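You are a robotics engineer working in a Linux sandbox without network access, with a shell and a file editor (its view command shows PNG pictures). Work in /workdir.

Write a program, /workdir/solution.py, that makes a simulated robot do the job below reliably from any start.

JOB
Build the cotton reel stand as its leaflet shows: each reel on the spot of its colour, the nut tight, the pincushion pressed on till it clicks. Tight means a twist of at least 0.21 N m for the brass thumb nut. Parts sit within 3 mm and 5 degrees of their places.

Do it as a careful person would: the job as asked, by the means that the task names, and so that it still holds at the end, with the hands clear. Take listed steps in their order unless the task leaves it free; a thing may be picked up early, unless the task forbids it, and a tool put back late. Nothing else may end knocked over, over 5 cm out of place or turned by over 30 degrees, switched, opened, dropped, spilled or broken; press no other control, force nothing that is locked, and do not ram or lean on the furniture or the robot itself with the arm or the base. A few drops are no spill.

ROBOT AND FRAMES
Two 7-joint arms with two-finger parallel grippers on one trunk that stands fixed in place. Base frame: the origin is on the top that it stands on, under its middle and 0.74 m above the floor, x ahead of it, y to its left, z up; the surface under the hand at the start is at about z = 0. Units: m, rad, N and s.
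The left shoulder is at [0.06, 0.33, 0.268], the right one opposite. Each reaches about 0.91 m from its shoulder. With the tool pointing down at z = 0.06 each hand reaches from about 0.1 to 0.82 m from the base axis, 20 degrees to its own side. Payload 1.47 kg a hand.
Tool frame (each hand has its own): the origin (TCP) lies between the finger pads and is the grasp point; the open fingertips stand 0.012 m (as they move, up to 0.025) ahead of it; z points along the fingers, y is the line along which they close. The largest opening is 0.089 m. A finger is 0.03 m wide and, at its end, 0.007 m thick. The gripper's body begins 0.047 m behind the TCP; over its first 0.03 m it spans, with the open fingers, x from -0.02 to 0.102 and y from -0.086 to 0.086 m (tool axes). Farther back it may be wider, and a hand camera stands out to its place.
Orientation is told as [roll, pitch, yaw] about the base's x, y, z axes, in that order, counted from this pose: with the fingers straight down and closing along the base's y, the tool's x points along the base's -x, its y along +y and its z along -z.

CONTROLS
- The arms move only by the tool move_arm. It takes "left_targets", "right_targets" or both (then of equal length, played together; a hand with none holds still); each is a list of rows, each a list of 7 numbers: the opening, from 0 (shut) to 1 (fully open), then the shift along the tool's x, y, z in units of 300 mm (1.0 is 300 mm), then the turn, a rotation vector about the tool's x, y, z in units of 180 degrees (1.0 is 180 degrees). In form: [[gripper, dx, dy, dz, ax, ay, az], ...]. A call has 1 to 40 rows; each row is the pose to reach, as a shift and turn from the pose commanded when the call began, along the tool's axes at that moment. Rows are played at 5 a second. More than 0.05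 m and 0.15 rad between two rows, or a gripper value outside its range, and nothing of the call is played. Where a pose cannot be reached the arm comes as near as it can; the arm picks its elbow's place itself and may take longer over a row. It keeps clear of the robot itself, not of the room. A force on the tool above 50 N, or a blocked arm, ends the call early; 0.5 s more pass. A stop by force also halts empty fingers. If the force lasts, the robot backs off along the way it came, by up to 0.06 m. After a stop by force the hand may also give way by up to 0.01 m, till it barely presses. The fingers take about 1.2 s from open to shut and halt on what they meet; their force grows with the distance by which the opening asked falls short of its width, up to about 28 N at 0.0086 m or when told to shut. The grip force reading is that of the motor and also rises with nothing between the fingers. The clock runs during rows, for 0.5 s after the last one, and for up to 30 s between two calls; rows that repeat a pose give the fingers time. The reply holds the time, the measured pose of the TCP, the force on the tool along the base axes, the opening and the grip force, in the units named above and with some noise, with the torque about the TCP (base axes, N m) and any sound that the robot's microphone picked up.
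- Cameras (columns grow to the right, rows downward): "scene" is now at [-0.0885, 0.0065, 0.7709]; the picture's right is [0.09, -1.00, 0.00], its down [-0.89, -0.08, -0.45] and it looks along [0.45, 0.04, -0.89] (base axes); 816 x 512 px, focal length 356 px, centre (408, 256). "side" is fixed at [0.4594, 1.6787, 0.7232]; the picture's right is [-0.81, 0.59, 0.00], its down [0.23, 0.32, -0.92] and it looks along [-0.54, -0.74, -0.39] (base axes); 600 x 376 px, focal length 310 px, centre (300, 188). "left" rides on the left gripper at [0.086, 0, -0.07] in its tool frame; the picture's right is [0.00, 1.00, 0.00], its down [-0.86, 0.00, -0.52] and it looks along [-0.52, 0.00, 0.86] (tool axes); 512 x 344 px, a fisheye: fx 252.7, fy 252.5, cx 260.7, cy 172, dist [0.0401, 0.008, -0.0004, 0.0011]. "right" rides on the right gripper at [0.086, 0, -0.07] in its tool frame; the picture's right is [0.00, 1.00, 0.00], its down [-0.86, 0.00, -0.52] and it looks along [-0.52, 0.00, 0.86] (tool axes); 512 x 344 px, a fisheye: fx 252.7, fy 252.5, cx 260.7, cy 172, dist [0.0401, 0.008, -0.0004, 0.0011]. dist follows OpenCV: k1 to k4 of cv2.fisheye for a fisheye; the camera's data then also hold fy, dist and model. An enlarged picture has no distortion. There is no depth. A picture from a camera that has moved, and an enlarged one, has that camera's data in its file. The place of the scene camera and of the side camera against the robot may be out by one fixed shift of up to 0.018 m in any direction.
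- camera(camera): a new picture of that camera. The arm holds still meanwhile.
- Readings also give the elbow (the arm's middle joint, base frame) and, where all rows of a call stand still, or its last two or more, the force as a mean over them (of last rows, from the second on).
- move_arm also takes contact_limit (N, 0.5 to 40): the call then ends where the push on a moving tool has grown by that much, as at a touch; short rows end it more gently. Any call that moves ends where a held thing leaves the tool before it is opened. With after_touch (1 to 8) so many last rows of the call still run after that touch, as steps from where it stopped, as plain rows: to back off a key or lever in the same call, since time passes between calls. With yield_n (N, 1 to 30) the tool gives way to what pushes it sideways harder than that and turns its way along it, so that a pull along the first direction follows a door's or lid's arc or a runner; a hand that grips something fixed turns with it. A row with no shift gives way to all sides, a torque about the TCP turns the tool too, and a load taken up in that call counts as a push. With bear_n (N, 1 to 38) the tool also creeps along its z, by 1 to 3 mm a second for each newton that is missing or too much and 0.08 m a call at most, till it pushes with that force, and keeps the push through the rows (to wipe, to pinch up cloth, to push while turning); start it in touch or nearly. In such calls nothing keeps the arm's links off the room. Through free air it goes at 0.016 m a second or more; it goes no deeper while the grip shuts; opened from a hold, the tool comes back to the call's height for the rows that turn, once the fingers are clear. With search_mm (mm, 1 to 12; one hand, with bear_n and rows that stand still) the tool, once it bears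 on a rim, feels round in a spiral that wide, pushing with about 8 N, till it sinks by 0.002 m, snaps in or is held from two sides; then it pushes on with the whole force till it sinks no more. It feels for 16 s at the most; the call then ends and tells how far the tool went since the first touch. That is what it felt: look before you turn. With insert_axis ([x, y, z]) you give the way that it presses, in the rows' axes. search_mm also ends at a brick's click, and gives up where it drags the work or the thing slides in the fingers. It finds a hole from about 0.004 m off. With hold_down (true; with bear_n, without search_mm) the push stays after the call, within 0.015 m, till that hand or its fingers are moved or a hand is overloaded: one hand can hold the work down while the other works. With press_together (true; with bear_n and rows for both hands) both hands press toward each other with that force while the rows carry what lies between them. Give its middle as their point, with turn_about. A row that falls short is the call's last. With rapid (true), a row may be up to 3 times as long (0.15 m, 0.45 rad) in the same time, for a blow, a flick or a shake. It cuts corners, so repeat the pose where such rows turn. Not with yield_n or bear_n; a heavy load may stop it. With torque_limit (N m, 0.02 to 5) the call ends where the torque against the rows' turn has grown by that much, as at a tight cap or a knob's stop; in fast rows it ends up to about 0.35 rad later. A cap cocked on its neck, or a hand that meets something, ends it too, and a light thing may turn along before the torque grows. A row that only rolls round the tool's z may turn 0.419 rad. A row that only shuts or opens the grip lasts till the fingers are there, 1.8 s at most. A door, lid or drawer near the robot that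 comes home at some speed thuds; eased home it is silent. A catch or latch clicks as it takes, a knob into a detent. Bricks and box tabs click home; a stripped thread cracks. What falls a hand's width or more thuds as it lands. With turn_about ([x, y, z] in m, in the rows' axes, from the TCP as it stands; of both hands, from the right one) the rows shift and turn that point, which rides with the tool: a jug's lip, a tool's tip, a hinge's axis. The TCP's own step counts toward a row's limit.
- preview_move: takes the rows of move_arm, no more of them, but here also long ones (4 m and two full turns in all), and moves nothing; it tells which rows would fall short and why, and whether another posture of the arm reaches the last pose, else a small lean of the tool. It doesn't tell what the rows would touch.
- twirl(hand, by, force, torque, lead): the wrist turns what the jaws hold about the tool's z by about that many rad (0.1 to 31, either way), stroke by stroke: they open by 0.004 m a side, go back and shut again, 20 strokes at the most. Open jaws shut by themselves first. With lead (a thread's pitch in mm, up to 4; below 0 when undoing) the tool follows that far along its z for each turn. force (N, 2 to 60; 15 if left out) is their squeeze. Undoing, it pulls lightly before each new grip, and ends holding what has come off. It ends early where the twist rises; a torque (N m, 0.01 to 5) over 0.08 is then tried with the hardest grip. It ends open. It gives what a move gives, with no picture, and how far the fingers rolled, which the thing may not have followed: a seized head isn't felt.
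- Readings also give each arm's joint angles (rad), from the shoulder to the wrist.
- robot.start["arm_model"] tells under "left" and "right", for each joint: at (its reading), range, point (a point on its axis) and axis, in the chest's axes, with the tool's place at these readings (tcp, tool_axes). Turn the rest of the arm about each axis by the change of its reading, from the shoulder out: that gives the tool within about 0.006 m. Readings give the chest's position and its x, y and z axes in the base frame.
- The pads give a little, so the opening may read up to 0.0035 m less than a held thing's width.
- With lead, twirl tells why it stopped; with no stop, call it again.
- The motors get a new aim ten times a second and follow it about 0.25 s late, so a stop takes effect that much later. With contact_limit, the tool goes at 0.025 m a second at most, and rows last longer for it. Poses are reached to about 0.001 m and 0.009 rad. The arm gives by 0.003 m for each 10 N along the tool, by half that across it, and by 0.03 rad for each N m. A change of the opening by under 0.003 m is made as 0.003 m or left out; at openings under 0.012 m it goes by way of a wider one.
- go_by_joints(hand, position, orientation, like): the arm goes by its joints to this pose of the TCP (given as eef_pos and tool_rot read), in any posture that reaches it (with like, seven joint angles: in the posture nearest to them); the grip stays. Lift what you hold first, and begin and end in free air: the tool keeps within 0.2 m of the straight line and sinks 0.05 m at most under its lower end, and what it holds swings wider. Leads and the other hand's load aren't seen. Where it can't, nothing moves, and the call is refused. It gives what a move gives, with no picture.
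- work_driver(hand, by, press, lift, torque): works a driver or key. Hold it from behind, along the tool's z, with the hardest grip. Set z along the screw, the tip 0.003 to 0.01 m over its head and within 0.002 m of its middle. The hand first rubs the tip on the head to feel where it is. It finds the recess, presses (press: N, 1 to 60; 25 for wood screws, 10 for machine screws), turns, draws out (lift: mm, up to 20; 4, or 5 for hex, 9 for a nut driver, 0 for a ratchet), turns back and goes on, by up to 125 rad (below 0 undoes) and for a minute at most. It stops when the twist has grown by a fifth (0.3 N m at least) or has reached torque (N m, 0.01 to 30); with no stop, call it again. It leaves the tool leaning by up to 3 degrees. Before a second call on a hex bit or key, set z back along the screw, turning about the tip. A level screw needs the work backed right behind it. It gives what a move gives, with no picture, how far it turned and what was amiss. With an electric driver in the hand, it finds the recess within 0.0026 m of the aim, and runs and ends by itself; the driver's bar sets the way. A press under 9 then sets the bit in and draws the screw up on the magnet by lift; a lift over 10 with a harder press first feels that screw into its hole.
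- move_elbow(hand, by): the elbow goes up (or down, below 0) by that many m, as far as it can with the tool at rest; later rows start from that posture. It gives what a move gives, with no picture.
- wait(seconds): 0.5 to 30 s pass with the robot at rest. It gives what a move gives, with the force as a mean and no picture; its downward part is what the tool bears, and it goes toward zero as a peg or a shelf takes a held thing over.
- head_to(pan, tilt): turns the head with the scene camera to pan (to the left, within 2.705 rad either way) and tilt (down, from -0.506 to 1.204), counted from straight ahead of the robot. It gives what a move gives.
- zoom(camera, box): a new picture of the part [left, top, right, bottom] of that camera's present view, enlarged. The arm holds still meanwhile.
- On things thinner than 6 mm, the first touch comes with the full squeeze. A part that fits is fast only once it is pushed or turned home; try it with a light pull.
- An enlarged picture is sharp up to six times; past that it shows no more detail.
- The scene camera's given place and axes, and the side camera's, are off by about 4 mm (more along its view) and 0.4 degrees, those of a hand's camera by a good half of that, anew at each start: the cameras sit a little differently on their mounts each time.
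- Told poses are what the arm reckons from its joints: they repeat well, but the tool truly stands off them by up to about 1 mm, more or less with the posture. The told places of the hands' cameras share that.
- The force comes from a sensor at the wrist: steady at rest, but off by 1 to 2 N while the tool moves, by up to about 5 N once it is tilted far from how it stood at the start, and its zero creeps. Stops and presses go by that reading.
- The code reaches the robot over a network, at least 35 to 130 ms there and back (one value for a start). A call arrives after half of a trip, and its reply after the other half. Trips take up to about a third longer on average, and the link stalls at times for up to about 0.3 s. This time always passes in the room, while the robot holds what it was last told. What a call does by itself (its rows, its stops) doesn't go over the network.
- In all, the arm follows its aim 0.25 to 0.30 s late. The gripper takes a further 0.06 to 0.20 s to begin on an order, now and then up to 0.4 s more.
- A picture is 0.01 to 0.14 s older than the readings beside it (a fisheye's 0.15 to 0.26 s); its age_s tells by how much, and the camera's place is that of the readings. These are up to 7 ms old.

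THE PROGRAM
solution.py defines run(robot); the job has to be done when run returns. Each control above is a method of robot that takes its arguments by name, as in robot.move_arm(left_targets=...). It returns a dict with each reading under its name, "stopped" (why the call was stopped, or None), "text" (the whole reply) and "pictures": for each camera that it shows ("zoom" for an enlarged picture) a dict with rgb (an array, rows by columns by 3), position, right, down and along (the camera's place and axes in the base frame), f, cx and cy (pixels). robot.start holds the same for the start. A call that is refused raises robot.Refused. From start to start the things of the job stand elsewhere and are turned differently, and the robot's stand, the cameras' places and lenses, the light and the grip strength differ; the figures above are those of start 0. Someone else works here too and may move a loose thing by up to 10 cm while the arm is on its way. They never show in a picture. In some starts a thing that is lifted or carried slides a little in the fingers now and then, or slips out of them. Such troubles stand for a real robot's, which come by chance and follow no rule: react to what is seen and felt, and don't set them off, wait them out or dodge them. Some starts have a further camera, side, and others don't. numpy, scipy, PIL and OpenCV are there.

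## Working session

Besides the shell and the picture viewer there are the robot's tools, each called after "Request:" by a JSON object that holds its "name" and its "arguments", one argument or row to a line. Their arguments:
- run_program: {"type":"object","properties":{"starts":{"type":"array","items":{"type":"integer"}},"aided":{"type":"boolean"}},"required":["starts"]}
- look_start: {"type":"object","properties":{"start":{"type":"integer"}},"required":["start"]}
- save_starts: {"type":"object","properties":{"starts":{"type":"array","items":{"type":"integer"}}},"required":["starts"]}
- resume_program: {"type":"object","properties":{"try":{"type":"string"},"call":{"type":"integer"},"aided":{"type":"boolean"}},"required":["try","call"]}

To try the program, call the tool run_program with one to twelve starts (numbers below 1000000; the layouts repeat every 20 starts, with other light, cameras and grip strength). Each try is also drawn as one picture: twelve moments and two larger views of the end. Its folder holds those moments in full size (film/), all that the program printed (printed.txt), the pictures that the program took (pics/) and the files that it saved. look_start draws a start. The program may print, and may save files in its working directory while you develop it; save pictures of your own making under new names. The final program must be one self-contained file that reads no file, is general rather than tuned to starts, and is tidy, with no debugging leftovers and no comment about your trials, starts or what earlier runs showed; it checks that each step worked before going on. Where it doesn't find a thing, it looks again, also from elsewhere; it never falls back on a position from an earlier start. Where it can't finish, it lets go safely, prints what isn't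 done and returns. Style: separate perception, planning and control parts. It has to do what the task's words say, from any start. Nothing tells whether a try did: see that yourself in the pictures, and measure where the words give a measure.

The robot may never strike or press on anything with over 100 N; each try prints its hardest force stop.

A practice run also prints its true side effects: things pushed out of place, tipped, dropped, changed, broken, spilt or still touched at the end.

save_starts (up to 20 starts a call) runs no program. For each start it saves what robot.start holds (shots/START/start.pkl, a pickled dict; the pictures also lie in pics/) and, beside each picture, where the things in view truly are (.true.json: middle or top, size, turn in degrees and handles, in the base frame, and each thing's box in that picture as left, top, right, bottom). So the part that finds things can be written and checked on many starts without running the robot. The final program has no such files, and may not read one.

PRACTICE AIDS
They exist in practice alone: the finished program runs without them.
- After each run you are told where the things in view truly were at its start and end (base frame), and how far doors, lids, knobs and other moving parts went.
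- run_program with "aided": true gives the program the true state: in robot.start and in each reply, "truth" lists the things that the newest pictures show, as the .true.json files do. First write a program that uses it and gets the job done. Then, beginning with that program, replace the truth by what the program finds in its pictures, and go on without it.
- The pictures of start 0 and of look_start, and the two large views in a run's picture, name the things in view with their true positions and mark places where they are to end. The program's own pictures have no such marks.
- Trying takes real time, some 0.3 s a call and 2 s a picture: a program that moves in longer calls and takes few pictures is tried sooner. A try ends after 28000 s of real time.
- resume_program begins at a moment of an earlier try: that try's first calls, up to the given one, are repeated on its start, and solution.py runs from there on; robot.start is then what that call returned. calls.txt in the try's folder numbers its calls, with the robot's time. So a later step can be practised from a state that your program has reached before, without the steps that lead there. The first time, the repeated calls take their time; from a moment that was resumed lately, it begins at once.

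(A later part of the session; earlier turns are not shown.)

```bash
cd /workdir; cat src/40_task.py | head -420
```

```text
# ======================================================================================
# The job
# ======================================================================================

ATTEMPTS = 7
RELAYS = 5                                      # moves that may be needed to get at one part
REFUSALS = 8                                    # ways that are offered to the robot in a row
PARKED, LOOKOUT = (0.7, 0.48), (-0.35, 0.55)    # how far out and how high an idle arm is
EASY_REACH, BUILDING_REACH = 0.35, 0.58         # from the shoulder to the stand
STAND_SURROUND = 0.2                            # within this, the stand may hem a part in
TOUCH_FORCE, SLIDE_FORCE = 8.0, 10.0
PRESS_FORCES = (22.0, 30.0, 38.0)
PUSH_WIDTH = 0.013                              # the fingertips straddle the rod
HEIGHT_TOLERANCE, TWIST_TOLERANCE = 0.003, 0.035
NUT_TORQUE, LEAST_NUT_TORQUE = 0.32, 0.22       # aimed at, and accepted from a weak grip


class Unfinished(Exception):
    """The job can't be taken any further."""


def to_seat(world, arm, held):
    return seatings(held, world.seat(held.shape)) if arm.calibrated else []


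class Job:
    """Builds the stand step by step. Between two steps both arms are parked."""

    def __init__(self, robot):
        self.link = Link(robot)
        self.head = Head(self.link)
        self.arms = [Arm(self.link, side) for side in ("left", "right")]
        self.world = World()
        self.tight = self.pressed = False

    def build(self):
        self.look_round()
        for shape in LOOSE_PARTS:
            self.persist(self.clear_ahead, shape)
        for shape in LOOSE_PARTS:
            self.persist(self.mount, shape)
            if shape in (TIER, NUT):
                self.persist(self.square_tier)
            if shape is NUT:
                self.persist(self.tighten)
        self.persist(self.press_home)

    def undone(self):
        left = [f"the {shape.name} is not in its place" for shape in self.world.loose()]
        return (left + ["the nut is not tight"] * (not self.tight)
                + ["the pincushion is not pressed on"] * (not self.pressed))

    def persist(self, step, *arguments):
        """Repeats a step till it works."""
        self.forget_refusals()
        for _ in range(ATTEMPTS):
            try:
                return step(*arguments)
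            except Mishap as mishap:
                print(f"Trying again: {mishap}.")
                self.withdraw()
        raise Unfinished(f"{ATTEMPTS} attempts at one step failed")

    def forget_refusals(self):
        for arm in self.arms:
            arm.refused.clear()

    # ---- Getting about ---------------------------------------------------------------

    def other(self, arm):
        return self.arms[1 - self.arms.index(arm)]

    def arms_by_ease(self):
        """The arms, from the one that has the stand most easily in reach."""
        base = self.world.parts[BASE].origin
        return sorted(self.arms, key=lambda arm: abs(arm.chain.reach(base) - EASY_REACH))

    def builders(self):
        return [arm for arm in self.arms_by_ease() if arm.calibrated]

    def obstacles(self, arm, without=None, world=None):
        return Obstacles.of(world or self.world, arm.chain, self.other(arm).posture,
                            arm.held.shape if arm.held else without, arm.refused)

    def planner(self, arm):
        width = open_width(arm.held, RELEASE_CLEARANCE) if arm.held else arm.opening
        return Planner(arm.chain, self.obstacles(arm), width, arm.held)

    def go(self, arm, targets):
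        """Takes the arm to above the best of the targets; returns the way, or None."""
        for _ in range(REFUSALS):
            way = next(self.planner(arm).ways(arm.posture, arm.pose, targets), None)
            if way is None or arm.follow(way):
                return way
        return None

    def rest(self, arm, place=PARKED):
        targets = rest_poses(arm.chain, *place)
        while not (any(arm.pose.is_near(t.pose) for t in targets) or self.go(arm, targets)):
            if not self.back_out(arm):
                raise Mishap(f"the {arm.side} arm has no way to its rest")
        arm.trail.clear()
        level = self.planner(arm).level_elbow(arm.posture)
        if level and abs(arm.posture.joints[2]) > 0.15:
            arm.take_posture(level)

    def back_out(self, arm):
        """Undoes the last leg of the way by which the arm came; tells whether there was room."""
        if not arm.trail:
            return False
        leg = arm.trail[-1]
        if isinstance(leg[0], Frame):
            leg = line(arm.pose, leg[0]) + leg[1:]
            if not self.planner(arm).trace(arm.posture, leg):
                return False
        return arm.take(leg) and bool(arm.trail.pop())

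    def rest_both(self, place=PARKED):
        """Parks both arms, first the one whose hand is lower."""
        for arm in sorted(self.arms, key=lambda arm: arm.pose.origin[2]):
            self.rest(arm, place)

    def withdraw(self):
        """After a mishap, takes the hands up and away from whatever they were at."""
        for arm in self.arms:
            try:
                if arm.held and not arm.holds(arm.held):
                    self.world.note_drop(arm.pose.carry(arm.held).resting_on(0.0))
                    arm.held = None
                if not arm.held and arm.width == 0:
                    arm.set_width(arm.opening + 2 * RELEASE_CLEARANCE)
                if arm.pose.origin[2] < 0.22:
                    arm.rise(min(0.22 - arm.pose.origin[2], LOOK_RISE))
                if not arm.held:
                    self.rest(arm)
            except Mishap as mishap:
                print(f"While withdrawing: {mishap}.")

    # ---- Finding things --------------------------------------------------------------

    def look_round(self):
        """Learns the room, finds every part and calibrates the cameras."""
        self.persist(self.find_room)
        self.persist(self.find_base)
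        for arm in self.arms:
            self.persist(self.calibrate, arm)
        self.persist(self.align_head)
        self.persist(self.rest_both)
        for shape in LOOSE_PARTS:
            if shape not in self.world.parts:
                self.persist(self.sweep, shape)

    def find_room(self):
        for pan in (-0.12, -0.35, 0.1):
            self.head.aim(pan)
            self.world.read_room(self.head.look())
            if self.world.walls:
                return
        raise Unfinished("the ends of the table can't be seen")

    def survey(self):
        """A sharp picture of the table from the head, with the arms out of its way."""
        self.rest_both(LOOKOUT)
        self.world.read_room(self.head.look())
        right = max(self.world.walls[1], -0.75)
        return self.head.look_closely(np.array([(x, y, 0.0) for x in (0.0, 0.68)
                                                for y in (right, 0.6)]))

    def find_base(self):
        self.world.read_table(self.head.view_of(self.survey()))
        if BASE not in self.world.parts:
            self.sweep(BASE)

    def align_head(self):
        """Corrects the told place of the head's camera by the base, and reads the table anew."""
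        picture, base = self.survey(), self.world.parts[BASE]
        view = self.head.view_of(picture)
        for seen, score in sightings(view, resting_poses(BASE)):
            shift = base.origin - fit_resting(view, seen, loose_height=True).body.origin
            if score > SEEN and np.linalg.norm(shift) < 0.03:
                self.head.shift = shift
        self.world.read_table(self.head.view_of(picture))

    def calibrate(self, arm):
        """Finds how the hand's camera sits on its mount, from views of the bare base.

        An arm that is too far from the base for that only hands parts over.
        """
        self.find_lost()
        far = arm.chain.reach(self.world.parts[BASE].origin) > BUILDING_REACH
        if far and arm is not self.arms_by_ease()[0]:
            return
        self.rest(self.other(arm))
        views, fits = [], []
        for quarter in range(4):
            base = self.world.parts[BASE]
            if not self.go(arm, calibration_viewpoints(arm.chain, base, quarter)):
                continue
            view = arm.look(ball(base.middle, 1.25 * BASE.radius))
            if self.world.spot(view, [BASE]):
                views.append(view)
                fits.append(fit_resting(view, self.world.parts[BASE], loose_height=True))
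        if len(views) < 2:
            self.world.lost.add(BASE)
            raise Mishap(f"the {arm.side} hand did not see the base twice")
        mount_error, base, miss = calibrate(views, fits)
        if miss > 0.0005:
            raise Mishap(f"the {arm.side} hand's views of the base disagree")
        arm.mount_error, arm.calibrated = mount_error, True
        self.world.note(base)

    def find_lost(self):
        """Looks for parts that have gone from their places: from the head, then with the hands.

        Any other part that does not show upright may have been knocked over.
        """
        world = self.world
        if world.lost:
            world.fallen |= world.lost
            view, wanted = self.head.view_of(self.survey()), {*world.lost, *world.loose()}
            unseen = wanted - world.spot(view, wanted)
            if unseen - world.fallen:
                world.fallen |= unseen
                world.spot(view, wanted)
            while world.lost:
                self.sweep(next(iter(world.lost)))
            self.rest_both()

    def sweep(self, shape):
        """Looks over the table with the hands, first where the arms hide it from the head."""
        near = [arm.chain.shoulder * [1.5, 1.4, 0.0] for arm in self.arms]
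        if shape in self.world.parts:
            near = [self.world.parts[shape].origin]
        for point in search_points(self.world, near):
            for arm in sorted(self.arms, key=lambda arm: arm.chain.reach(point)):
                self.rest(self.other(arm))
                if self.go(arm, viewpoints(point, YAWS[::2], 0.3, 0.13)):
                    view = arm.look(ball(point, 0.3))
                    if shape in self.world.spot(view, {shape, *self.world.loose()}):
                        return self.rest(arm)
                    break
        raise Unfinished(f"the {shape.name} can't be found")

    # ---- Taking a part ---------------------------------------------------------------

    def holder(self):
        return next((arm for arm in self.arms if arm.held), None)

    def plan_fetch(self, world, shape, destinations):
        """The best way to a part from which an arm can go on to destinations(arm, held).

        Returns the arm and its way, or None. Grasps that its camera can't watch come last.
        """
        body = world.parts[shape]
        obstacles = {arm: self.obstacles(arm, shape, world) for arm in self.arms}
        clearances, others = (FINGER_CLEARANCE, RELEASE_CLEARANCE), obstacles[self.arms[0]]
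        for blind, clearance, poses in itertools.product((False, True), clearances, grasps(body)):
            group = [pose for pose in poses if others.hide(body, pose) == blind]
            ways = {arm: way_to_fetch(arm.chain, obstacles[arm], arm.posture, body, group,
                                      clearance, partial(destinations, arm)) for arm in self.arms}
            if any(ways.values()):
                return min((item for item in ways.items() if item[1]), key=lambda i: i[1].cost)
        return None

    def fetch(self, shape, destinations):
        """Takes a part with an arm that can go on to destinations(arm, held); None if none can.

        After a grasp that fails, the next one comes from another side.
        """
        for _ in range(REFUSALS):
            plan = self.plan_fetch(self.world, shape, destinations)
            if plan is None:
                return None
            arm, way = plan
            arm.set_width(way.opening)
            if arm.follow(way):
                arm.refused.append(partial(way.target.is_near, distance=0.03, angle=0.9))
                self.grasp(arm, self.world.parts[shape], way)
                arm.refused.pop()
                return arm
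            self.rest(arm)
        raise Mishap(f"the robot refused every way to the {shape.name}")

    def grasp(self, arm, expected, way):
        """From the end of the way to a part, looks at it, goes down and grips it."""
        shape, world, planned = expected.shape, self.world, way.target
        if shape not in world.spot(arm.look(ball(expected.middle, 0.12)), world.loose()):
            world.lost.add(shape)
            raise Mishap(f"the {shape.name} is not where it was")
        body = world.parts[shape]
        if abs(body.axes[2, 2] - expected.axes[2, 2]) > 0.5:
            raise Mishap(f"the {shape.name} rests another way up than it seemed")
        target = min(itertools.chain(*grasps(body)), key=lambda pose: sum(pose.gap_to(planned)))
        planner = Planner(arm.chain, self.obstacles(arm, shape), arm.width)
        if not target.is_near(planned, 0.02, 0.2) or planner.crowding(target, 0.001) == np.inf:
            raise Mishap(f"things round the {shape.name} have moved")
        astray = abs(arm.posture.joints - way.posture.joints).max() > 0.2
        if astray and not planner.trace(arm.posture, line(arm.pose, target)):
            raise Mishap(f"the {arm.side} arm has no room to go down to the {shape.name}")
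        arm.travel(line(arm.pose, target.shifted(UP * 0.055)))
        if arm.feel_towards(target, TOUCH_FORCE)["stopped"]:
            raise Mishap(f"the fingers met something beside the {shape.name}")
        self.measure_between_fingers(arm, body)
        arm.set_width(0.0)
        if not arm.holds(in_hand(target, body)):
            raise Mishap(f"the fingers did not close on the {shape.name}")
        arm.held = self.measure_between_fingers(arm, body)
        arm.rise(LOOK_RISE)

    def measure_between_fingers(self, arm, body):
        """The part in the tool's frame. Where its edges show badly, its colours have to do."""
        view = arm.look(ball(body.middle, 1.5 * max(body.shape.radius, body.shape.height / 2)))
        in_front = self.world.nearer_than(body, view.camera.position)
        fit = fit_resting(view, body, in_front)
        if fit.support > TRACKED and fit.body.is_near(body, 0.007):
            return in_hand(view.tool, fit.body)
        if resemblance(view, body, in_front=in_front).item() > GLIMPSED:
            return in_hand(view.tool, body)
        raise Mishap(f"the {body.shape.name} is not between the fingers")

    def carry(self, shape, destinations):
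        """Takes a part to above one of destinations(arm, held); returns the way, or None."""
        arm = self.holder() or self.fetch(shape, destinations)
        return arm and self.go(arm, destinations(arm, arm.held))

    def move_aside(self, shape):
        """Puts a part on a free spot, upright if that can be done; tells whether it could."""
        world = self.world
        spots = free_spots(shape, world, self.obstacles(self.arms_by_ease()[0]),
                           [arm.chain for arm in self.arms])
        for lean in (0.0,) if world.parts[shape].upright else (0.0, *shape.leans):
            way = self.carry(shape, lambda _, held: set_downs(held, spots, lean))
            if way:
                arm = self.holder()
                arm.travel(line(arm.pose, way.target.shifted(UP * 0.03)))
                arm.feel_towards(way.target.shifted(UP * -0.003), TOUCH_FORCE / 2)
                world.note(arm.pose.carry(arm.held).resting_on(0.0))
                arm.let_go(FINGER_CLEARANCE)
                arm.rise(LOOK_RISE)
                self.rest(arm)
                return True
        return False

    def make_room(self, shape):
        """Moves a part to where it is easier to take, or else a part that is in its way."""
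        self.find_lost()
        arm = self.holder()
        for part in [arm.held.shape] if arm else [shape, *self.world.neighbours(shape)]:
            if self.move_aside(part):
                return
            if self.holder():
                raise Mishap(f"the {part.name} can't be set down")
        self.world.lost.add(shape)
        self.forget_refusals()
        raise Mishap(f"the {shape.name} can't be moved")

    def will_be_hemmed_in(self, shape):
        """Whether the stand, built up to this part's turn, will leave no way to take it."""
        future = self.world.at_turn_of(shape)
        apart = np.linalg.norm(future.parts[shape].origin - future.parts[BASE].origin)
        return apart < STAND_SURROUND and not self.plan_fetch(future, shape,
                                                              partial(to_seat, future))

    def clear_ahead(self, shape):
        """Moves a part away from the stand while that is still possible."""
        for _ in range(RELAYS):
            self.find_lost()
            if self.holder() or self.will_be_hemmed_in(shape):
                self.make_room(shape)
            else:
                break

    # ---- Putting a part in its place -------------------------------------------------

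    def bring(self, shape):
        """Takes a part to above its pin, if need be by way of free spots; returns the way."""
        for _ in range(RELAYS):
            arm = self.holder()
            hands_fit = arm is None or arm.held.shape is shape
            way = hands_fit and self.carry(shape, partial(to_seat, self.world))
            if way:
                return way
            self.make_room(shape)
        raise Mishap(f"neither arm can bring the {shape.name} to its place")

    def mount(self, shape):
        """Puts a part on its pin, unless it has slipped on to it, and checks that it is there."""
        world = self.world
        if shape in world.mounted:
            return self.rest_both()
        if shape in world.lost and BASE not in world.lost:
            aside = np.linalg.norm((world.parts[shape].origin - world.seat(shape).origin)[:2])
            if aside < 0.02 and self.is_in_place(self.builders()[0], shape):
                return self.rest_both()
        self.find_lost()
        way, arm = self.bring(shape), self.holder()
        self.link.heard_click = False
        self.slide_down(arm, self.line_up(arm, way))
        arm.let_go(RELEASE_CLEARANCE)
        world.note_drop(world.seat(shape))
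        arm.rise(LOOK_RISE if shape is not COLUMN else 0.11)
        if not self.is_in_place(arm, shape):
            raise Mishap(f"the {shape.name} is not in its place")
        return self.rest_both()

    def line_up(self, arm, way):
        """Over the pin, measures both the stand and the held part; returns where to let go."""
        shape, world = arm.held.shape, self.world
        if not arm.holds(arm.held):
            raise Mishap(f"the {shape.name} slipped out of the fingers")
        foot = way.target.carry(arm.held).origin[2]
        view = arm.look(np.vstack([world.parts[HOST[shape]].rim_points(),
                                   arm.pose.carry(arm.held).rim_points()]))
        fit = fit_held(view, arm.held)
        if fit.support > TRACKED and not view.tool.carry(arm.held).is_near(fit.body, 0.001, 0.03):
            arm.held = in_hand(view.tool, fit.body)
        self.track(view, HOST[shape], view.tool.carry(arm.held))
        goal = seating(arm.held, world.seat(shape).at_height(foot), way.target.yaw)
```

```bash
cd /workdir; sed -n 420,600p src/40_task.py; cat src/15_world.py
```

```text
        goal = seating(arm.held, world.seat(shape).at_height(foot), way.target.yaw)
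        arm.travel(line(arm.pose, goal.shifted(UP * (entry_height(shape) + 0.005 - foot))))
        return goal

    def track(self, view, host, cover=None):
        """Makes sure that the stand is where it was, and measures it anew."""
        if not self.world.track(view, host, cover):
            if not self.world.spot(view, [BASE]):
                self.world.lost.add(BASE)
            raise Mishap("the stand is not where it was")

    def slide_down(self, arm, goal):
        """Lowers the held part on its pin and feels for the way where it catches.

        A part that wedges well down its pin is left to slide the rest once it is let go.
        """
        shape = arm.held.shape
        threaded = min(entry_height(shape) - 0.015, landing_height(shape) + 0.035)
        low_enough = max(threaded, goal.carry(arm.held).origin[2] + HEIGHT_TOLERANCE)
        for _ in range(4):
            arm.feel_towards(goal, SLIDE_FORCE)
            if not arm.holds(arm.held):
                raise Mishap(f"the {shape.name} slipped out of the fingers")
            if arm.measured_pose.carry(arm.held).origin[2] < low_enough:
                return
            arm.feel_round()
            goal = arm.pose.at_height(goal.origin[2])
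        raise Mishap(f"the {shape.name} does not slide down")

    def inspect(self, arm, shape, height):
        """A part on its pin, seen from several sides till it shows at this height; or None."""
        world, body = self.world, None
        seat = world.seat(shape)
        points = np.vstack([world.parts[HOST[shape]].rim_points(), seat.rim_points()])
        overhead = shape is not COLUMN and np.linalg.norm(arm.pose.origin - seat.origin) < 0.15
        for third in range(-1 if overhead else 0, 3):
            if third < 0 or self.go(arm, inspection_viewpoints(seat, third)):
                view = arm.look(points)
                seen = world.confirm(view, shape, height)
                if not seen and world.track(view, HOST[shape], world.seat(shape)):
                    seen = world.confirm(view, shape, height)
                body = seen or body
                if body and body.origin[2] < height + HEIGHT_TOLERANCE:
                    break
        return body

    def is_in_place(self, arm, shape):
        """Checks in pictures that a part sits on its pin; one that hangs high gets a push."""
        world = self.world
        height = landing_height(shape)
        body = self.inspect(arm, shape, height)
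        if body and body.origin[2] > height + HEIGHT_TOLERANCE:
            self.push_on(self.stand_over(body, PUSH_WIDTH), body, SLIDE_FORCE)
            raise Mishap(f"the {shape.name} hung on its pin")
        if body:
            world.mounted.add(shape)
            world.note(replace(body, origin=world.seat(shape).at_height(height).origin))
        return body is not None

    # ---- Fastening -------------------------------------------------------------------

    def stand_over(self, body, width, grip=None):
        """Brings a hand, opened this wide, right over a part on the stand; returns the arm.

        From there the pads can go straight down to the z of a grip, if one is given.
        """
        shape = body.shape
        height = max(body.origin[2] + shape.height, entry_height(shape)) + 0.035
        for arm in self.builders():
            self.rest(self.other(arm))
            arm.set_width(width)
            end = self.world.seat(shape).at_height(grip or height).origin
            if self.go(arm, [Target(tool_pose(end, yaw), 0.0, height - end[2]) for yaw in YAWS]):
                self.track(arm.look(self.world.parts[HOST[shape]].rim_points()), HOST[shape])
                top = self.world.seat(shape).at_height(height - 0.01).origin
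                arm.travel([tool_pose(top, arm.pose.yaw)])
                return arm
        raise Mishap(f"neither arm can stand over the {shape.name}")

    def push_on(self, arm, body, force):
        """Pushes on a part's top with the fingertips, and lifts them off again."""
        start = arm.pose
        touching = start.at_height(body.origin[2] + body.shape.height + FINGER_TIP)
        arm.travel(line(start, touching.shifted(UP * 0.005)))
        arm.feel_towards(touching.shifted(UP * -0.015), force, step=0.002)
        arm.travel(line(arm.pose, start))

    def grip_on_stand(self, body):
        """Brings a hand's open fingers round a part on the stand; returns the arm."""
        shape, grip = body.shape, body.origin[2] + body.shape.grip_height
        arm = self.stand_over(body, shape.grip_width + 2 * RELEASE_CLEARANCE, grip)
        if arm.feel_towards(arm.pose.at_height(grip + PAD[2]), TOUCH_FORCE)["stopped"]:
            raise Mishap(f"the fingers met something beside the {shape.name}")
        return arm

    def square_tier(self):
        """Turns the tier, by its hub or by a reel, till its spots line up with the base's.

        The grip itself may turn it, so it is measured while it is held.
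        """
        world = self.world
        self.find_lost()
        if abs(world.tier_twist()) < TWIST_TOLERANCE:
            return
        handle = next(iter(world.riders(TIER)), world.parts[TIER])
        arm = self.grip_on_stand(handle)
        arm.set_width(0.0)
        for _ in range(4):
            self.track(arm.look(world.parts[TIER].rim_points()), TIER)
            if abs(world.tier_twist()) < TWIST_TOLERANCE / 3:
                break
            back, pivot = turn(UP * -world.tier_twist()), world.seat(TIER).origin
            arm.travel(line(arm.pose, arm.pose.turned(back, pivot)))
            world.note(world.parts[TIER].turned(back, pivot))
        arm.set_width(handle.shape.grip_width + 2 * RELEASE_CLEARANCE)
        arm.rise(0.06)
        self.track(arm.look(world.parts[TIER].rim_points()), TIER)
        if abs(world.tier_twist()) > TWIST_TOLERANCE:
            raise Mishap("the upper tier is still turned")
        self.rest(arm)

    def press_home(self):
        """Presses the pincushion on till it clicks."""
        self.find_lost()
        cushion = self.world.parts[CUSHION]
        arm = self.stand_over(cushion, PUSH_WIDTH)
        for force in PRESS_FORCES:
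            if not self.link.heard_click:
                self.push_on(arm, cushion, force)
        if not self.link.heard_click:
            raise Mishap("the pincushion did not click")
        self.pressed = True
        self.rest(arm)

    def tighten(self):
        """Runs the nut down its thread till it takes the torque."""
        world = self.world
        self.find_lost()
        arm = self.grip_on_stand(world.parts[NUT])
        took_torque = arm.screw_down(NUT_TORQUE) >= LEAST_NUT_TORQUE
        arm.rise(0.06)
        nut = self.inspect(arm, NUT, ON_THE_ROD[NUT])
        if nut:
            world.note(nut.at_height(max(nut.origin[2], ON_THE_ROD[NUT])))
        if not (took_torque and nut and nut.origin[2] < ON_THE_ROD[NUT] + HEIGHT_TOLERANCE):
            raise Mishap("the nut is not tight yet")
        self.tight = True
        self.rest(arm)

    def let_go_safely(self):
        """Stands whatever is held on the table and takes the hands away."""
        arm = self.holder()
        try:
            if arm:
                self.make_room(arm.held.shape)
        except Mishap as mishap:
            print(f"Could not set the part down: {mishap}.")
        self.withdraw()


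def run(robot):
    job = Job(robot)
    try:
        job.build()
    except Unfinished as reason:
        job.let_go_safely()
        print(f"Stopped because {reason}. Not done: {'; '.join(job.undone())}.")
    else:
        print("The stand is built.")


def find_clutter(view, walls, leaflets, bodies):
    """Posts round every coloured thing on the table that is none of the bodies."""
    known = np.zeros(view.rgb.shape[:2], np.uint8)
    for body in bodies:
        draw(known, view.camera, body, "hidden")
    for foot in leaflets:
        corners = leaflet_points(np.array([[-0.5], [0.5]]) * LEAFLET_WIDTH, [0.0, 1.0])
        fill_hull(known, view.camera, foot + corners.reshape(-1, 3), HIDDEN)

    def square(metres):
        return np.ones((1 + round(metres / view.camera.pixel_size(np.zeros(3))),) * 2, np.uint8)

    vivid = np.linalg.norm(cv2.blur(view.chroma, (3, 3)), axis=2) > 0.12
    strange = (vivid & (cv2.dilate(known, square(0.016)) == 0)).astype(np.uint8)
    strange = cv2.dilate(cv2.morphologyEx(strange, cv2.MORPH_OPEN, square(0.005)), square(0.006))
    heights = np.arange(0.0, 0.15, 0.005)
    cells = np.array([(x, y, 0.0) for x in np.arange(0.0, walls[0] - 0.05, 0.01)
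                      for y in np.arange(walls[1] + 0.05, FAR_LEFT, 0.01)])
    filled = sample(strange, view.camera.project(cells[:, None] + heights[:, None] * UP))
    mostly = np.cumsum(filled, axis=1) >= 0.75 * np.arange(1, len(heights) + 1)
    tops = (heights * filled * mostly).max(1) * filled[:, 0]
    return np.column_stack([cells[:, :2], np.full(len(cells), 0.007), tops + 0.01])[tops > 0]


# ---- What is known of the table ------------------------------------------------------

GLIMPSED, SEEN, SURELY_SEEN = 0.5, 0.6, 0.68    # scores of a sighting
UNMOVED_BONUS = 0.04                            # from above, a nut looks alike either way up
TRACKED = 0.45                                  # the support of a fit


class World:
    """The room, and the last place at which each part was seen."""

    def __init__(self):
        self.walls, self.leaflets = None, []
        self.clutter = np.empty((0, 4))
        self.parts = {}
        self.mounted = set()
        self.lost = set()                       # not where they were last seen
        self.fallen = set()                     # these may lie on their sides

    def loose(self):
        return [shape for shape in LOOSE_PARTS if shape not in self.mounted]

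    def stand(self):
        return [body for shape, body in self.parts.items() if shape in {BASE, *self.mounted}]

    def riders(self, host):
        return [self.parts[shape] for shape in LOOSE_PARTS
                if shape in self.mounted and HOST[shape] is host]

    def neighbours(self, shape):
        """The loose parts that may be in the way of a hand that takes this one, nearest first."""
        gaps = {other: np.linalg.norm(self.parts[other].middle - self.parts[shape].middle)
                - other.radius for other in self.loose() if other is not shape}
        return sorted((other for other in gaps if gaps[other] < 0.09), key=gaps.get)

    def nearer_than(self, body, eye):
        """The parts that may hide some of this one; the flat ones with pins hardly do."""
        distance = np.linalg.norm(body.middle - eye)
        return [other for shape, other in self.parts.items()
                if shape is not body.shape and not shape.pins
                and np.linalg.norm(other.middle - eye) < distance]

    def seat(self, shape):
        return seat_on(self.parts[HOST[shape]], shape)

    def stand_shape(self):
        """The base and all that is mounted on it, as one shape."""
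        inner = [self.parts[BASE].inverse().carry(self.parts[shape]) for shape in self.mounted]
        return replace(BASE, solids=BASE.solids + tuple(
            solid.placed(body) for body in inner for solid in body.shape.solids))

    def tier_twist(self):
        return wrap(self.parts[TIER].yaw - self.parts[BASE].yaw)

    def at_turn_of(self, shape):
        """The world as it will be when this part's turn has come."""
        future = copy.copy(self)
        future.parts, future.mounted = dict(self.parts), set(self.mounted)
        for earlier in LOOSE_PARTS[:LOOSE_PARTS.index(shape)]:
            future.parts[earlier] = future.seat(earlier)
            future.mounted.add(earlier)
        return future

    def note(self, body):
        """Notes a part's new place; what is mounted on it goes along."""
        for rider in self.riders(body.shape):
            self.note(body.carry(self.parts[body.shape].inverse().carry(rider)))
        self.parts[body.shape] = body
        self.lost.discard(body.shape)

    def note_drop(self, body):
        """Notes where a part left the fingers; where it came to rest has yet to be seen."""
        self.note(body)
        self.lost.add(body.shape)
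        self.fallen.add(body.shape)

    def read_room(self, view):
        self.walls = find_walls(view) or self.walls
        self.leaflets = find_leaflets(view) or self.leaflets

    def read_table(self, view):
        self.parts = {shape: body for shape, body in self.parts.items() if shape is BASE}
        self.spot(view, [BASE, *LOOSE_PARTS])
        self.clutter = find_clutter(view, self.walls, self.leaflets, self.parts.values())

    def decks(self):
        """The z of each level top of the stand, with the part that it belongs to."""
        return {body.origin[2] + z: body for body in self.stand() for *_, z in body.shape.pins}

    def ways_to_rest(self, shape):
        """Lists of the poses in which a part may be found; a fallen one also on the stand."""
        if shape is BASE or shape not in self.fallen:
            return [resting_poses(self.stand_shape() if shape is BASE else shape)]
        return [resting_poses(shape, level, lean)
                for level in (0.0, *self.decks()) for lean in (0.0, *shape.leans)]

    def spot(self, view, shapes):
        """Looks for parts, notes them and returns their shapes."""
        found = [Sighting(replace(body, shape=shape), score)
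                 for shape in shapes for poses in self.ways_to_rest(shape)
                 for body, score in sightings(view, poses)]
        for shape in self.fallen.intersection(shapes, self.parts, LOOSE_PARTS) - self.lost:
            body, score = judge(view, fit_resting(view, self.parts[shape]))
            found.append(Sighting(body, score + UNMOVED_BONUS))
        taken = [body for body in self.stand() if BASE not in shapes]
        for body, score in sorted(found, key=lambda sighting: -sighting.score):
            if (self._is_convincing(view, body, score) and self._is_open(view, body, taken)
                    and all(other.shape is not body.shape for other in taken)):
                if self._is_elsewhere(body):
                    nearby = post_distances(self.clutter, body.rim_points()) < 0.01
                    self.clutter = self.clutter[~nearby]
                taken.append(body)
                self.note(body)
        return {body.shape for body in taken} & {*shapes}

    def _is_elsewhere(self, body):
        """Whether a body is at a place where its part was not known to be."""
        before = self.parts.get(body.shape)
        return before is None or np.linalg.norm(before.middle - body.middle) > 0.04

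    def _is_convincing(self, view, body, score):
        """At a new place a part has to show nearly whole: a sliver may be one of another part."""
        if not self._is_elsewhere(body):
            return score > SEEN
        least = SURELY_SEEN if body.shape in self.parts else SEEN
        return score > least and visible_share(view, body) > 0.75

    def _is_open(self, view, body, others):
        """Whether the body would have support and room, and the camera a free sight of it."""
        if body.bottom > 0.005 and not any(
                abs(body.bottom - level) < 0.005
                and np.linalg.norm((body.middle - deck.origin)[:2]) < deck.shape.radius
                for level, deck in self.decks().items()):
            return False
        eye, (ahead, right) = view.camera.position, self.walls
        ray = np.linspace(body.middle, eye, int(np.linalg.norm(eye - body.middle) / 0.004))
        on_table = 0.015 < body.middle[0] < ahead and right < body.middle[1] < FAR_LEFT
        if not on_table or any(leaflet_distances(foot, ray).min() < 0 for foot in self.leaflets):
            return False
        posts = np.reshape([post for other in others for post in other.posts()
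                            if post[3] > body.bottom + 0.005], (-1, 4))
        radii = 0.6 * body.shape.radius * (np.arange(len(ray)) == 0)
        return bool(np.all(post_distances(posts, ray, radii) > 0))

    def track(self, view, host, cover=None):
        """Measures the base or the mounted tier anew; false if the picture shows it has gone.

        The cover is a part that hides some of it.
        """
        body, in_front = self.parts[host], [cover] if cover else []
        riders = [body.inverse().carry(r) for r in self.riders(host) if r.shape is not TIER]
        if host is BASE and TIER in self.mounted:
            in_front += [self.parts[TIER], *self.riders(TIER)]
        fit = fit_any_twist(partial(fit_resting, view, in_front=in_front, riders=riders), body)
        if fit.support > TRACKED:
            self.note(fit.body)
        return fit.support > TRACKED or fit.edges is None

    def confirm(self, view, shape, height):
        """A part as the picture shows it on its pin, at about this height; or None."""
        seat = self.seat(shape).at_height(height)
        order = nearest_last(view, [seat] + [b for b in self.stand() if b.shape is not shape])
        in_front = order[[body.shape for body in order].index(shape) + 1:]
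        fit = fit_any_twist(partial(fit_on_pin, view, in_front=in_front), seat)
        return fit.body if judge(view, fit, in_front, alone=False).score > SEEN else None
```

```bash
cd /workdir; cat dev/log.py; cat dev/lk.py; cat dev/t_n7.py; cat dev/t_n11.py; ls runs/048_start259/film; sed -n 470,498p runs/048_start259/calls.txt | tr '\n' ';'
```

```text
# ---- development logging (never part of the final file)
import pickle, time, traceback, sys
np.set_printoptions(precision=4, suppress=True, linewidth=200)
_LOG = []; _L = {}
def _note(*a):
    _L['f'].write(f"[{_L['n']:3d} {_L['link'].readings['time_s']:6.1f}] " + ' '.join(str(round(float(x), 4)) if isinstance(x, (float, np.floating)) else str(x) for x in a) + '\n'); _L['f'].flush()
def _mm(v): return np.round(np.asarray(v) * 1000, 1).tolist()
def _wrap(cls, name, after=None, before=None):
    orig = getattr(cls, name)
    def f(*a, **k):
        if before: before(*a, **k)
        r = orig(*a, **k)
        if after: after(r, *a, **k)
        return r
    setattr(cls, name, f)
class _G:
    def __getattr__(s, k): return globals()[k]
    def __setattr__(s, k, v): globals()[k] = v
def _after_call(r, link, control, **k):
    _L['n'] += 1
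    t = r if isinstance(r, str) else r['text']
    if control == 'preview_move':
        if 'every' not in t: _note('PREVIEW', t[:200])
        return
    extra = [l for l in t.split('\n') if not l.startswith(('left_', 'right_', 'time_s', 'chest', 'head ')) and l.strip()]
    if control in ('move_arm', 'twirl', 'go_by_joints') and (r['stopped'] or 'heard' in t or 'search_mm' in k or control == 'twirl'):
        side = k.get('hand') or ('left' if 'left_targets' in k else 'right')
        _note('  *', control, {a: b for a, b in k.items() if 'targets' not in a and a not in ('like', 'position', 'orientation')}, r[side + '_eef_pos'], 'F', r[side + '_force'], 'open', r[side + '_opening'], ' | '.join(extra)[:420])
    if control in ('camera', 'zoom'):
        _L['pic'] = r['pictures'][k['camera'] if control == 'camera' else 'zoom']; _L['truth'] = r.get('truth')
_wrap(Link, 'call', _after_call)
def _state(job):
    w = job.world; B = lambda b: b and (b.shape.name, b.origin, b.axes)
    return dict(parts=[B(b) for b in w.parts.values()], mounted=[s.name for s in w.mounted], held=[B(a.held) for a in job.arms], walls=w.walls, leaflets=w.leaflets, clutter=w.clutter,
                joints=[a.posture.joints for a in job.arms])
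def _after_look(v, arm, pts):
    pic = dict(_L['pic'])
    _LOG.append(dict(n=_L['n'], tag=sys._getframe(2).f_code.co_name, side=arm.side, pic=pic, gains=arm.gains, mount=arm.mount_error, opening=arm.opening, truth=_L['truth'], state=_state(_L['job'])))
_wrap(Arm, 'look', _after_look)
_wrap(Job, 'mount', before=lambda j, s: _note('== mount', s.name))
_wrap(Job, 'move_aside', before=lambda j, s: _note('== aside', s.name))
_wrap(Job, 'find_lost', before=lambda j: j.world.lost and _note('== search', [s.name for s in j.world.lost]))
_wrap(Job, 'sweep', before=lambda j, s: _note('== sweep', s.name))
_wrap(Job, 'look_round', lambda r, j: _note('shift', _mm(j.head.shift), 'walls', j.world.walls))
_wrap(_G(), 'calibrate', lambda r, v, f: _note('calib', len(v), _mm(r[0]), 'base', r[1].origin, round(np.degrees(r[1].yaw), 1), 'miss', _mm(r[2])))
_wrap(Job, 'grasp', before=lambda j, a, e, w: _note('grasp', a.side, 'tilt', round(-np.arcsin(w.target.axes[2, 0]), 2), 'yaw', round(np.degrees(w.target.yaw)), e.origin, 'dev', abs(a.posture.joints - w.posture.joints).max(), a.posture.joints[1:4]))
def _after_fit(r, view, *a, **k):
    who = sys._getframe(2).f_code.co_name
    if who == "fit_any_twist": who = sys._getframe(3).f_code.co_name
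    if who in ('measure_between_fingers', 'track', 'line_up', 'confirm'):
        b0 = view.tool.carry(a[0]) if who == 'line_up' else a[0]
        d = r.body.origin - b0.origin
        _note('   ', who[:7], r.body.shape.name[:8], 'sup', round(r.support, 2), 'n', len(r.edges.local) if r.edges else 0, 'd', _mm(d @ view.tool.axes if who[0] in 'ml' else d), 'rot', np.round(np.degrees(rotation_vector(r.body.axes @ b0.axes.T)), 1).tolist())
for _n in ('fit_resting', 'fit_held', 'fit_on_pin'): _wrap(_G(), _n, _after_fit)
_wrap(_G(), 'judge', lambda r, *a, **k: _note('    judge', round(r.score, 2)) if k.get('alone') is False else None)
_mi = Mishap.__init__
def _minit(s, m): _mi(s, m); _note('!! MISHAP', m)
Mishap.__init__ = _minit
_ji = Job.__init__
def _jinit(s, robot): _ji(s, robot); _L.update(job=s, link=s.link, n=0, f=open('trace.txt', 'w'))
Job.__init__ = _jinit
_run = run
def run(robot):
    try:
        _run(robot)
    except Exception:
        _note(traceback.format_exc()); print(traceback.format_exc()[-300:])
    finally:
        _note('end cpu', round(time.process_time()))
        pickle.dump(_LOG, open('looks.pkl', 'wb'))
_tr = Arm.travel
def _travel(arm, poses):
    try: _tr(arm, poses)
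    finally:
        m = arm.measured_pose
        open('miss.txt', 'a').write(f"{_L['n']} {arm.side} {sys._getframe(1).f_code.co_name} {len(poses)} " + ' '.join(map(str, _mm(m.origin - poses[-1].origin) + _mm(rotation_vector(m.axes @ poses[-1].axes.T)))) + '\n')
Arm.travel = _travel
_wrap(Job, 'back_out', lambda r, j, a: _note('== back_out', a.side, r, len(a.trail)))
from sv import *
from mont import mont
def looks(run):
    L=pickle.load(open(glob.glob(f'/workdir/runs/{run}/looks.pkl')[0],'rb'))
    for l in L:
        if 'gains' not in l: l['gains']=gains(int(run.split('start')[1]),l['side'])
    return L
def view(l): return View(l['pic'],l['gains'],l['mount'],l['opening'])
def B(t): return t and Body(t[1],t[2],SHAPES[t[0]])
def world(l):
    s=l['state']; W=World(); W.walls,W.leaflets,W.clutter=s['walls'],s['leaflets'],s['clutter']
    W.parts={SHAPES[t[0]]:B(t) for t in s['parts']}; W.mounted={SHAPES[n] for n in s['mounted']}
    return W
def held(l): return B(l['state']['held'][l['side']=='right'])
def truth(l): return {NAMES[t['name']]:t for t in l['truth'] if t['name'] in NAMES}
def tbody(t): 
    sh=NAMES[t['name']]; return Body(np.array([*t['centre'][:2],t['foot_top_z'][0]]),turn(UP*np.radians(t['yaw'])),sh)
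def bgr(l): return np.ascontiguousarray(l['pic']['rgb'][...,::-1])
def at(L,n): return next(l for l in L if l['n']==n)
from t_job import *
import lk
def setup(run):
    L=lk.looks(run); l=[x for x in L if 'small pink reel' in x['state']['mounted'] or x is L[-1]][0]; W=lk.world(l)
    st,W0=world_of(19); W.mounted.add(SMALL_REELS['pink']); W.parts[SMALL_REELS['pink']]=W.seat(SMALL_REELS['pink'])
    return W,job_of(st,W)
def why(P,posture,poses,sw=MOST_SWIVEL):
    least=min(FIXTURE_MARGIN,P.room_left(posture)-.002)
    for k,pose in enumerate(poses):
        q=P.chain.follow(posture,pose)
        if q is None: return f'ik@{k}/{len(poses)} {posture.joints[1:6].round(2)}'
        if P.room_left(q)<least:
            s=q.links(); d=[P.obstacles.to_fixtures(s[i:i+1,:3],s[i:i+1,3]) for i in range(len(s))]
            return f'room@{k}/{len(poses)} {P.room_left(q):.4f} sphere{np.argmin(d)} {min(d):.4f} hand {P.obstacles.to_fixtures(q.tool.point(P.coarse)):.4f}'
        posture=q
        if abs(q.joints[2])>sw: posture=P.level_elbow(q) or q
    return 'ok'
if __name__=='__main__':
  for run in sys.argv[1:]:
    W,j=setup(run); nut=W.parts[NUT]; print(run,nut.origin,W.walls,len(W.clutter))
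    for arm in j.arms[1:]:
      print(arm.posture.joints.round(2))
      ob=j.obstacles(arm,NUT)
      for g in grasps(nut):
        held=in_hand(g[0],nut); P=Planner(arm.chain,ob.with_body(nut),open_width(held,RELEASE_CLEARANCE))
        tilt=round(-np.arcsin(g[0].axes[2,0]),2)
        for pose in g:
            if not P.within_reach(pose): continue
            c=P.crowding(pose)
            if c==np.inf: continue
            above=pose.shifted(UP*LOOK_RISE); r=P.route(arm.posture,arm.posture.tool,above)
            if r:
                res='down '+why(P,r[1],line(above,pose),9)
                if res=='down ok':
                    h=in_hand(pose,nut); C=Planner(arm.chain,ob,open_width(h,RELEASE_CLEARANCE),h)
                    res+=' onward '+str(bool(next(C.ways(r[1],above,to_seat(W,arm,h),most=12),None)))
            else:
                yc,_=P.yaw_change(arm.posture,above); cr=list(itertools.islice(P.level_crossings(arm.posture.tool,above,yc,P.headroom_test(1)),1))
                res='route '+(why(P,arm.posture,cr[0]) if cr else 'nocross')
            if tilt>0.2 or 'down' in res: print(arm.side[0],tilt,round(held.origin[0],3),round(np.degrees(pose.yaw)),round(c,2),res)
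from t_n7 import *
W,j=setup('047_start239'); arm=j.arms[1]; q0=arm.posture.joints.copy(); n0=W.parts[NUT]; w0=W.walls
rng=np.random.default_rng(int(sys.argv[1]))
for k in range(10):
    q=q0.copy(); q[6]=-2.79+0.5236*rng.integers(12); arm.posture=arm.chain.posture(q); t0=time.time()
    d=np.array([rng.uniform(-.003,.003),rng.uniform(-.005,.001),0]); W.parts[NUT]=n0.shifted(d); W.walls=(w0[0],w0[1]+rng.choice([0,.004,.008,.012]))
    p=j.plan_fetch(W,NUT,partial(to_seat,W)); print((d[:2]*1000).round(1),round(W.walls[1],3),round(q[6],2),end=' ')
    if not p: print('none',flush=True); continue
    way=p[1]; P=Planner(arm.chain,j.obstacles(arm,NUT),way.opening); e=P.trace(way.posture,line(way.above,way.target))[1]
    print(round(-np.arcsin(way.target.axes[2,0]),2),round(np.degrees(way.target.yaw)),e.joints[1:4].round(2),round(P.room_left(way.posture),3),round(P.room_left(e),4),round(time.time()-t0),flush=True)
00_0s.png
01_44s.png
02_84s.png
03_133s.png
04_194s.png
05_274s.png
06_340s.png
07_471s.png
08_650s.png
09_803s.png
10_977s.png
11_1151s.png
470 761.0 s move_arm;471 762.9 s go_by_joints;472 769.5 s move_arm;473 769.5 s preview_move;474 773.0 s move_arm;475 774.1 s go_by_joints;476 774.2 s preview_move;477 775.9 s move_arm;478 777.0 s go_by_joints;479 777.0 s preview_move;480 778.5 s move_arm;481 779.5 s go_by_joints;482 779.6 s preview_move;483 781.1 s move_arm;484 782.2 s go_by_joints;485 782.2 s preview_move;486 783.7 s move_arm;487 784.9 s go_by_joints;488 784.9 s preview_move;489 786.4 s move_arm;490 787.5 s go_by_joints;491 787.5 s preview_move;492 789.0 s move_arm;493 790.1 s go_by_joints;494 790.2 s preview_move;495 791.7 s move_arm;496 792.7 s go_by_joints;497 792.8 s preview_move;498 794.2 s move_arm;
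```

View /workdir/runs/048_start259/film.png

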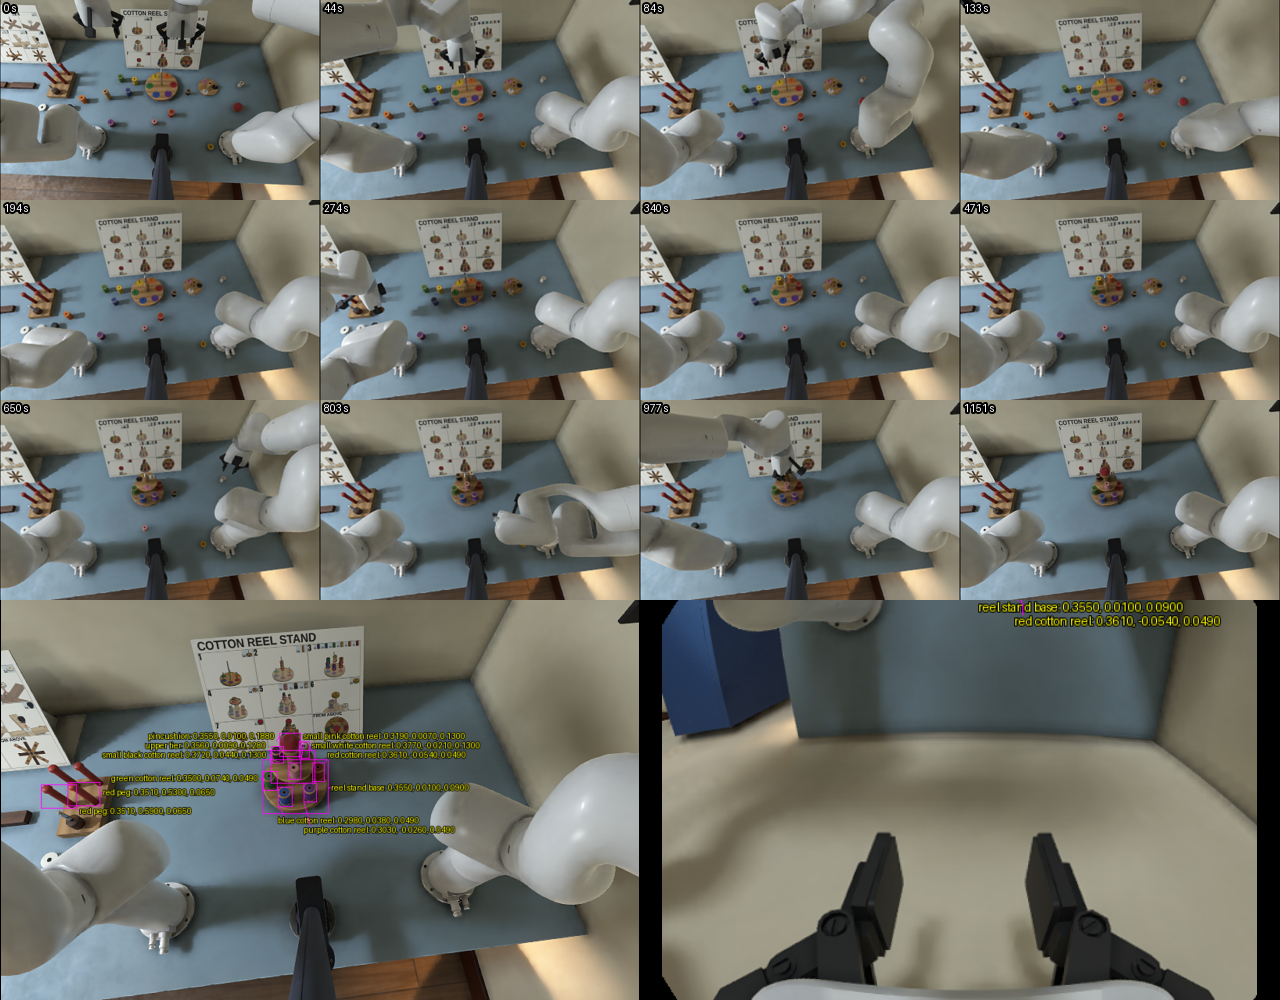

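```bash
cd /workdir; cp solution.py /tmp/solution_048.py; cat > solution.py <<'EOF'
import numpy as np
def run(robot):
    s = robot.start
    for k in ("right_eef_pos", "right_tool_rot", "right_joint angles", "right_elbow"):
        print(k, s[k])
    print(s["text"][-600:])
EOF
head -3 runs/048_start259/calls.txt; cat dev/t_job.py | head -60; grep -E "^(53[0-9]|54[0-9]) " runs/048_start259/miss.txt; grep walls runs/048_start259/trace.txt
```

```text
1 1.2 s head_to
2 1.3 s camera
3 1.9 s preview_move
from t_feas import *
from types import SimpleNamespace as NS
def job_of(st,W):
    ch,po=parked(st,W); j=Job.__new__(Job); j.world=W
    class A:
        def __init__(s,k): s.side=k; s.chain=ch[k]; s.posture=po[k]; s.held=None; s.refused=[]; s.calibrated=True
    j.arms=[A(k) for k in ch]
    for a in j.arms: a.calibrated=a.chain.reach(W.parts[BASE].origin)<BUILDING_REACH or a is j.arms_by_ease()[0]
    return j
if __name__=='__main__':
  for s in map(int,sys.argv[1:]):
    st,W=world_of(s); j=job_of(st,W); out=[]; t0=time.time()
    hem=[sh.name for sh in LOOSE_PARTS if j.will_be_hemmed_in(sh)]; t1=time.time()
    for sh in LOOSE_PARTS:
        F=W.at_turn_of(sh); p=j.plan_fetch(F,sh,partial(to_seat,F)); name=sh.name.replace(' reel','').replace('small ','s').replace('upper ','').replace('thumb ','')[:3]
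        tilt=p and np.arcsin(p[1].target.axes[2,0])
        out.append(f"{name}:{p[0].side[0]}{p[1].cost:.1f}"+(f"/t{tilt:.1f}" if abs(tilt)>.01 else '') if p else name+':RELAY')
    F=W.at_turn_of(CUSHION); F.parts[NUT]=F.parts[NUT].at_height(THREAD_START); ok=[]
    for b in (F.parts[NUT],F.parts[SMALL_REELS['white']]):
        g=b.origin[2]+b.shape.grip_height; h=max(b.origin[2]+b.shape.height,entry_height(b.shape))+.035
        ok.append([a.side[0] for a in j.builders() if next(Planner(a.chain,j.obstacles(a,None,F),b.shape.grip_width+.008).ways(a.posture,a.posture.tool,[Target(tool_pose(b.at_height(g).origin,y),0,h-g) for y in YAWS]),None)])
    print(s,' '.join(out),'HEM',hem,ok,round(t1-t0),round(time.time()-t1),flush=True)
530 right take 2 -0.3 0.2 -0.0 -1.5 1.5 -2.3
533 right take 12 -0.5 0.2 0.1 0.7 -2.7 0.0
538 right take 7 0.2 -0.1 -0.3 1.0 1.1 -0.5
541 right take 38 254.8 25.6 10.5 -81.3 -414.6 -2478.6
542 right rise 3 -0.8 -0.6 -42.6 -15.9 -1.8 3.0
545 right take 12 0.3 -0.3 0.2 1.0 1.7 -1.3
547 right grasp 1 -0.2 -0.2 0.1 1.0 1.7 -1.3
[ 75  141.7] shift [3.3, 3.3, -2.0] walls (0.6940000000000002, -0.6100000000000001)
```

Request:
{"name": "resume_program", "arguments": {
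  "try": "048_start259",
  "call": 541
}}

```text
start 259: the program ran to its end; ended at 848 s after 0 calls; force stops 0; side effects: none; picture: runs/049_start259/film.png
truly, at the start (base frame, m): reel stand base middle [0.355, 0.011, 0.09], turned -85.0 degrees; red cotton reel middle [0.196, -0.042, 0.023], turned -165.0 degrees; orange cotton reel middle [0.258, 0.414, 0.023], turned 74.0 degrees; yellow cotton reel middle [0.379, 0.157, 0.023], turned 65.0 degrees; green cotton reel middle [0.392, 0.236, 0.023], turned 70.0 degrees; blue cotton reel middle [0.309, 0.184, 0.023], turned 41.0 degrees; purple cotton reel middle [0.134, 0.246, 0.023], turned -130.0 degrees; small white cotton reel middle [0.38, -0.419, 0.016], turned 134.0 degrees; small black cotton reel middle [0.322, -0.131, 0.016], turned 6.0 degrees; small pink cotton reel middle [0.149, 0.039, 0.016], turned 126.0 degrees; turned column middle [0.279, 0.287, 0.04], turned -129.0 degrees; upper tier middle [0.364, -0.245, 0.022], turned 118.0 degrees; brass thumb nut middle [0.043, -0.224, 0.007], turned 60.0 degrees; pincushion middle [0.242, -0.379, 0.019], turned 116.0 degrees; reel stand leaflet middle [0.577, 0.01, 0.133], turned -90.0 degrees; red peg middle [0.408, 0.53, 0.065], turned 90.0 degrees
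truly, at the end (base frame, m): reel stand base middle [0.355, 0.01, 0.09], turned -85.0 degrees; red cotton reel middle [0.361, -0.054, 0.049], turned -128.0 degrees; orange cotton reel middle [0.414, -0.017, 0.049], turned 148.0 degrees; yellow cotton reel middle [0.407, 0.046, 0.049], turned 10.0 degrees; green cotton reel middle [0.35, 0.074, 0.049], turned 97.0 degrees; blue cotton reel middle [0.298, 0.038, 0.049], turned 103.0 degrees; purple cotton reel middle [0.303, -0.026, 0.049], turned -178.0 degrees; small white cotton reel middle [0.377, -0.021, 0.13], turned 97.0 degrees; small black cotton reel middle [0.372, 0.044, 0.13], turned 138.0 degrees; small pink cotton reel middle [0.319, 0.007, 0.13], turned -146.0 degrees; turned column middle [0.355, 0.01, 0.066], turned -140.0 degrees; upper tier middle [0.356, 0.009, 0.128], turned -85.0 degrees; brass thumb nut middle [0.043, -0.224, 0.007], turned 60.0 degrees; pincushion middle [0.242, -0.379, 0.019], turned 116.0 degrees; reel stand leaflet middle [0.577, 0.01, 0.133], turned -90.0 degrees; red peg middle [0.351, 0.53, 0.065], turned 90.0 degrees
right_eef_pos [0.2955, -0.1971, 0.1313]
right_tool_rot [0.001, 0.28, -1.456]
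right_joint angles [0.899, -0.768, -0.653, 2.93, -0.232, 0.801, -1.15]
right_elbow [-0.0228, -0.4859, 0.5081]
2]
right_opening: 0.0465
right_finger_force: 0.1
right_joint angles: [0.899, -0.768, -0.653, 2.93, -0.232, 0.801, -1.15]
right_elbow: [-0.0228, -0.4859, 0.5081]
right joints allow a turn about the tool's z of: [5.236, -2.618]
the right forearm leant on something, up to 72 N
chest position: [0.0001, -0.0, 0.268]
chest axes: [[1.0, 0.0, 0.0], [0.0, 1.0, 0.0], [0.0, 0.0, 1.0]]
head pan, tilt: [-0.119, 1.101]
hardest press of base, trunk or arm so far: 65 N
stops so far: 1
stopped in row 20 (right hand): the arm was blocked (forearm on something outside); the commanded pose is now the measured one
```

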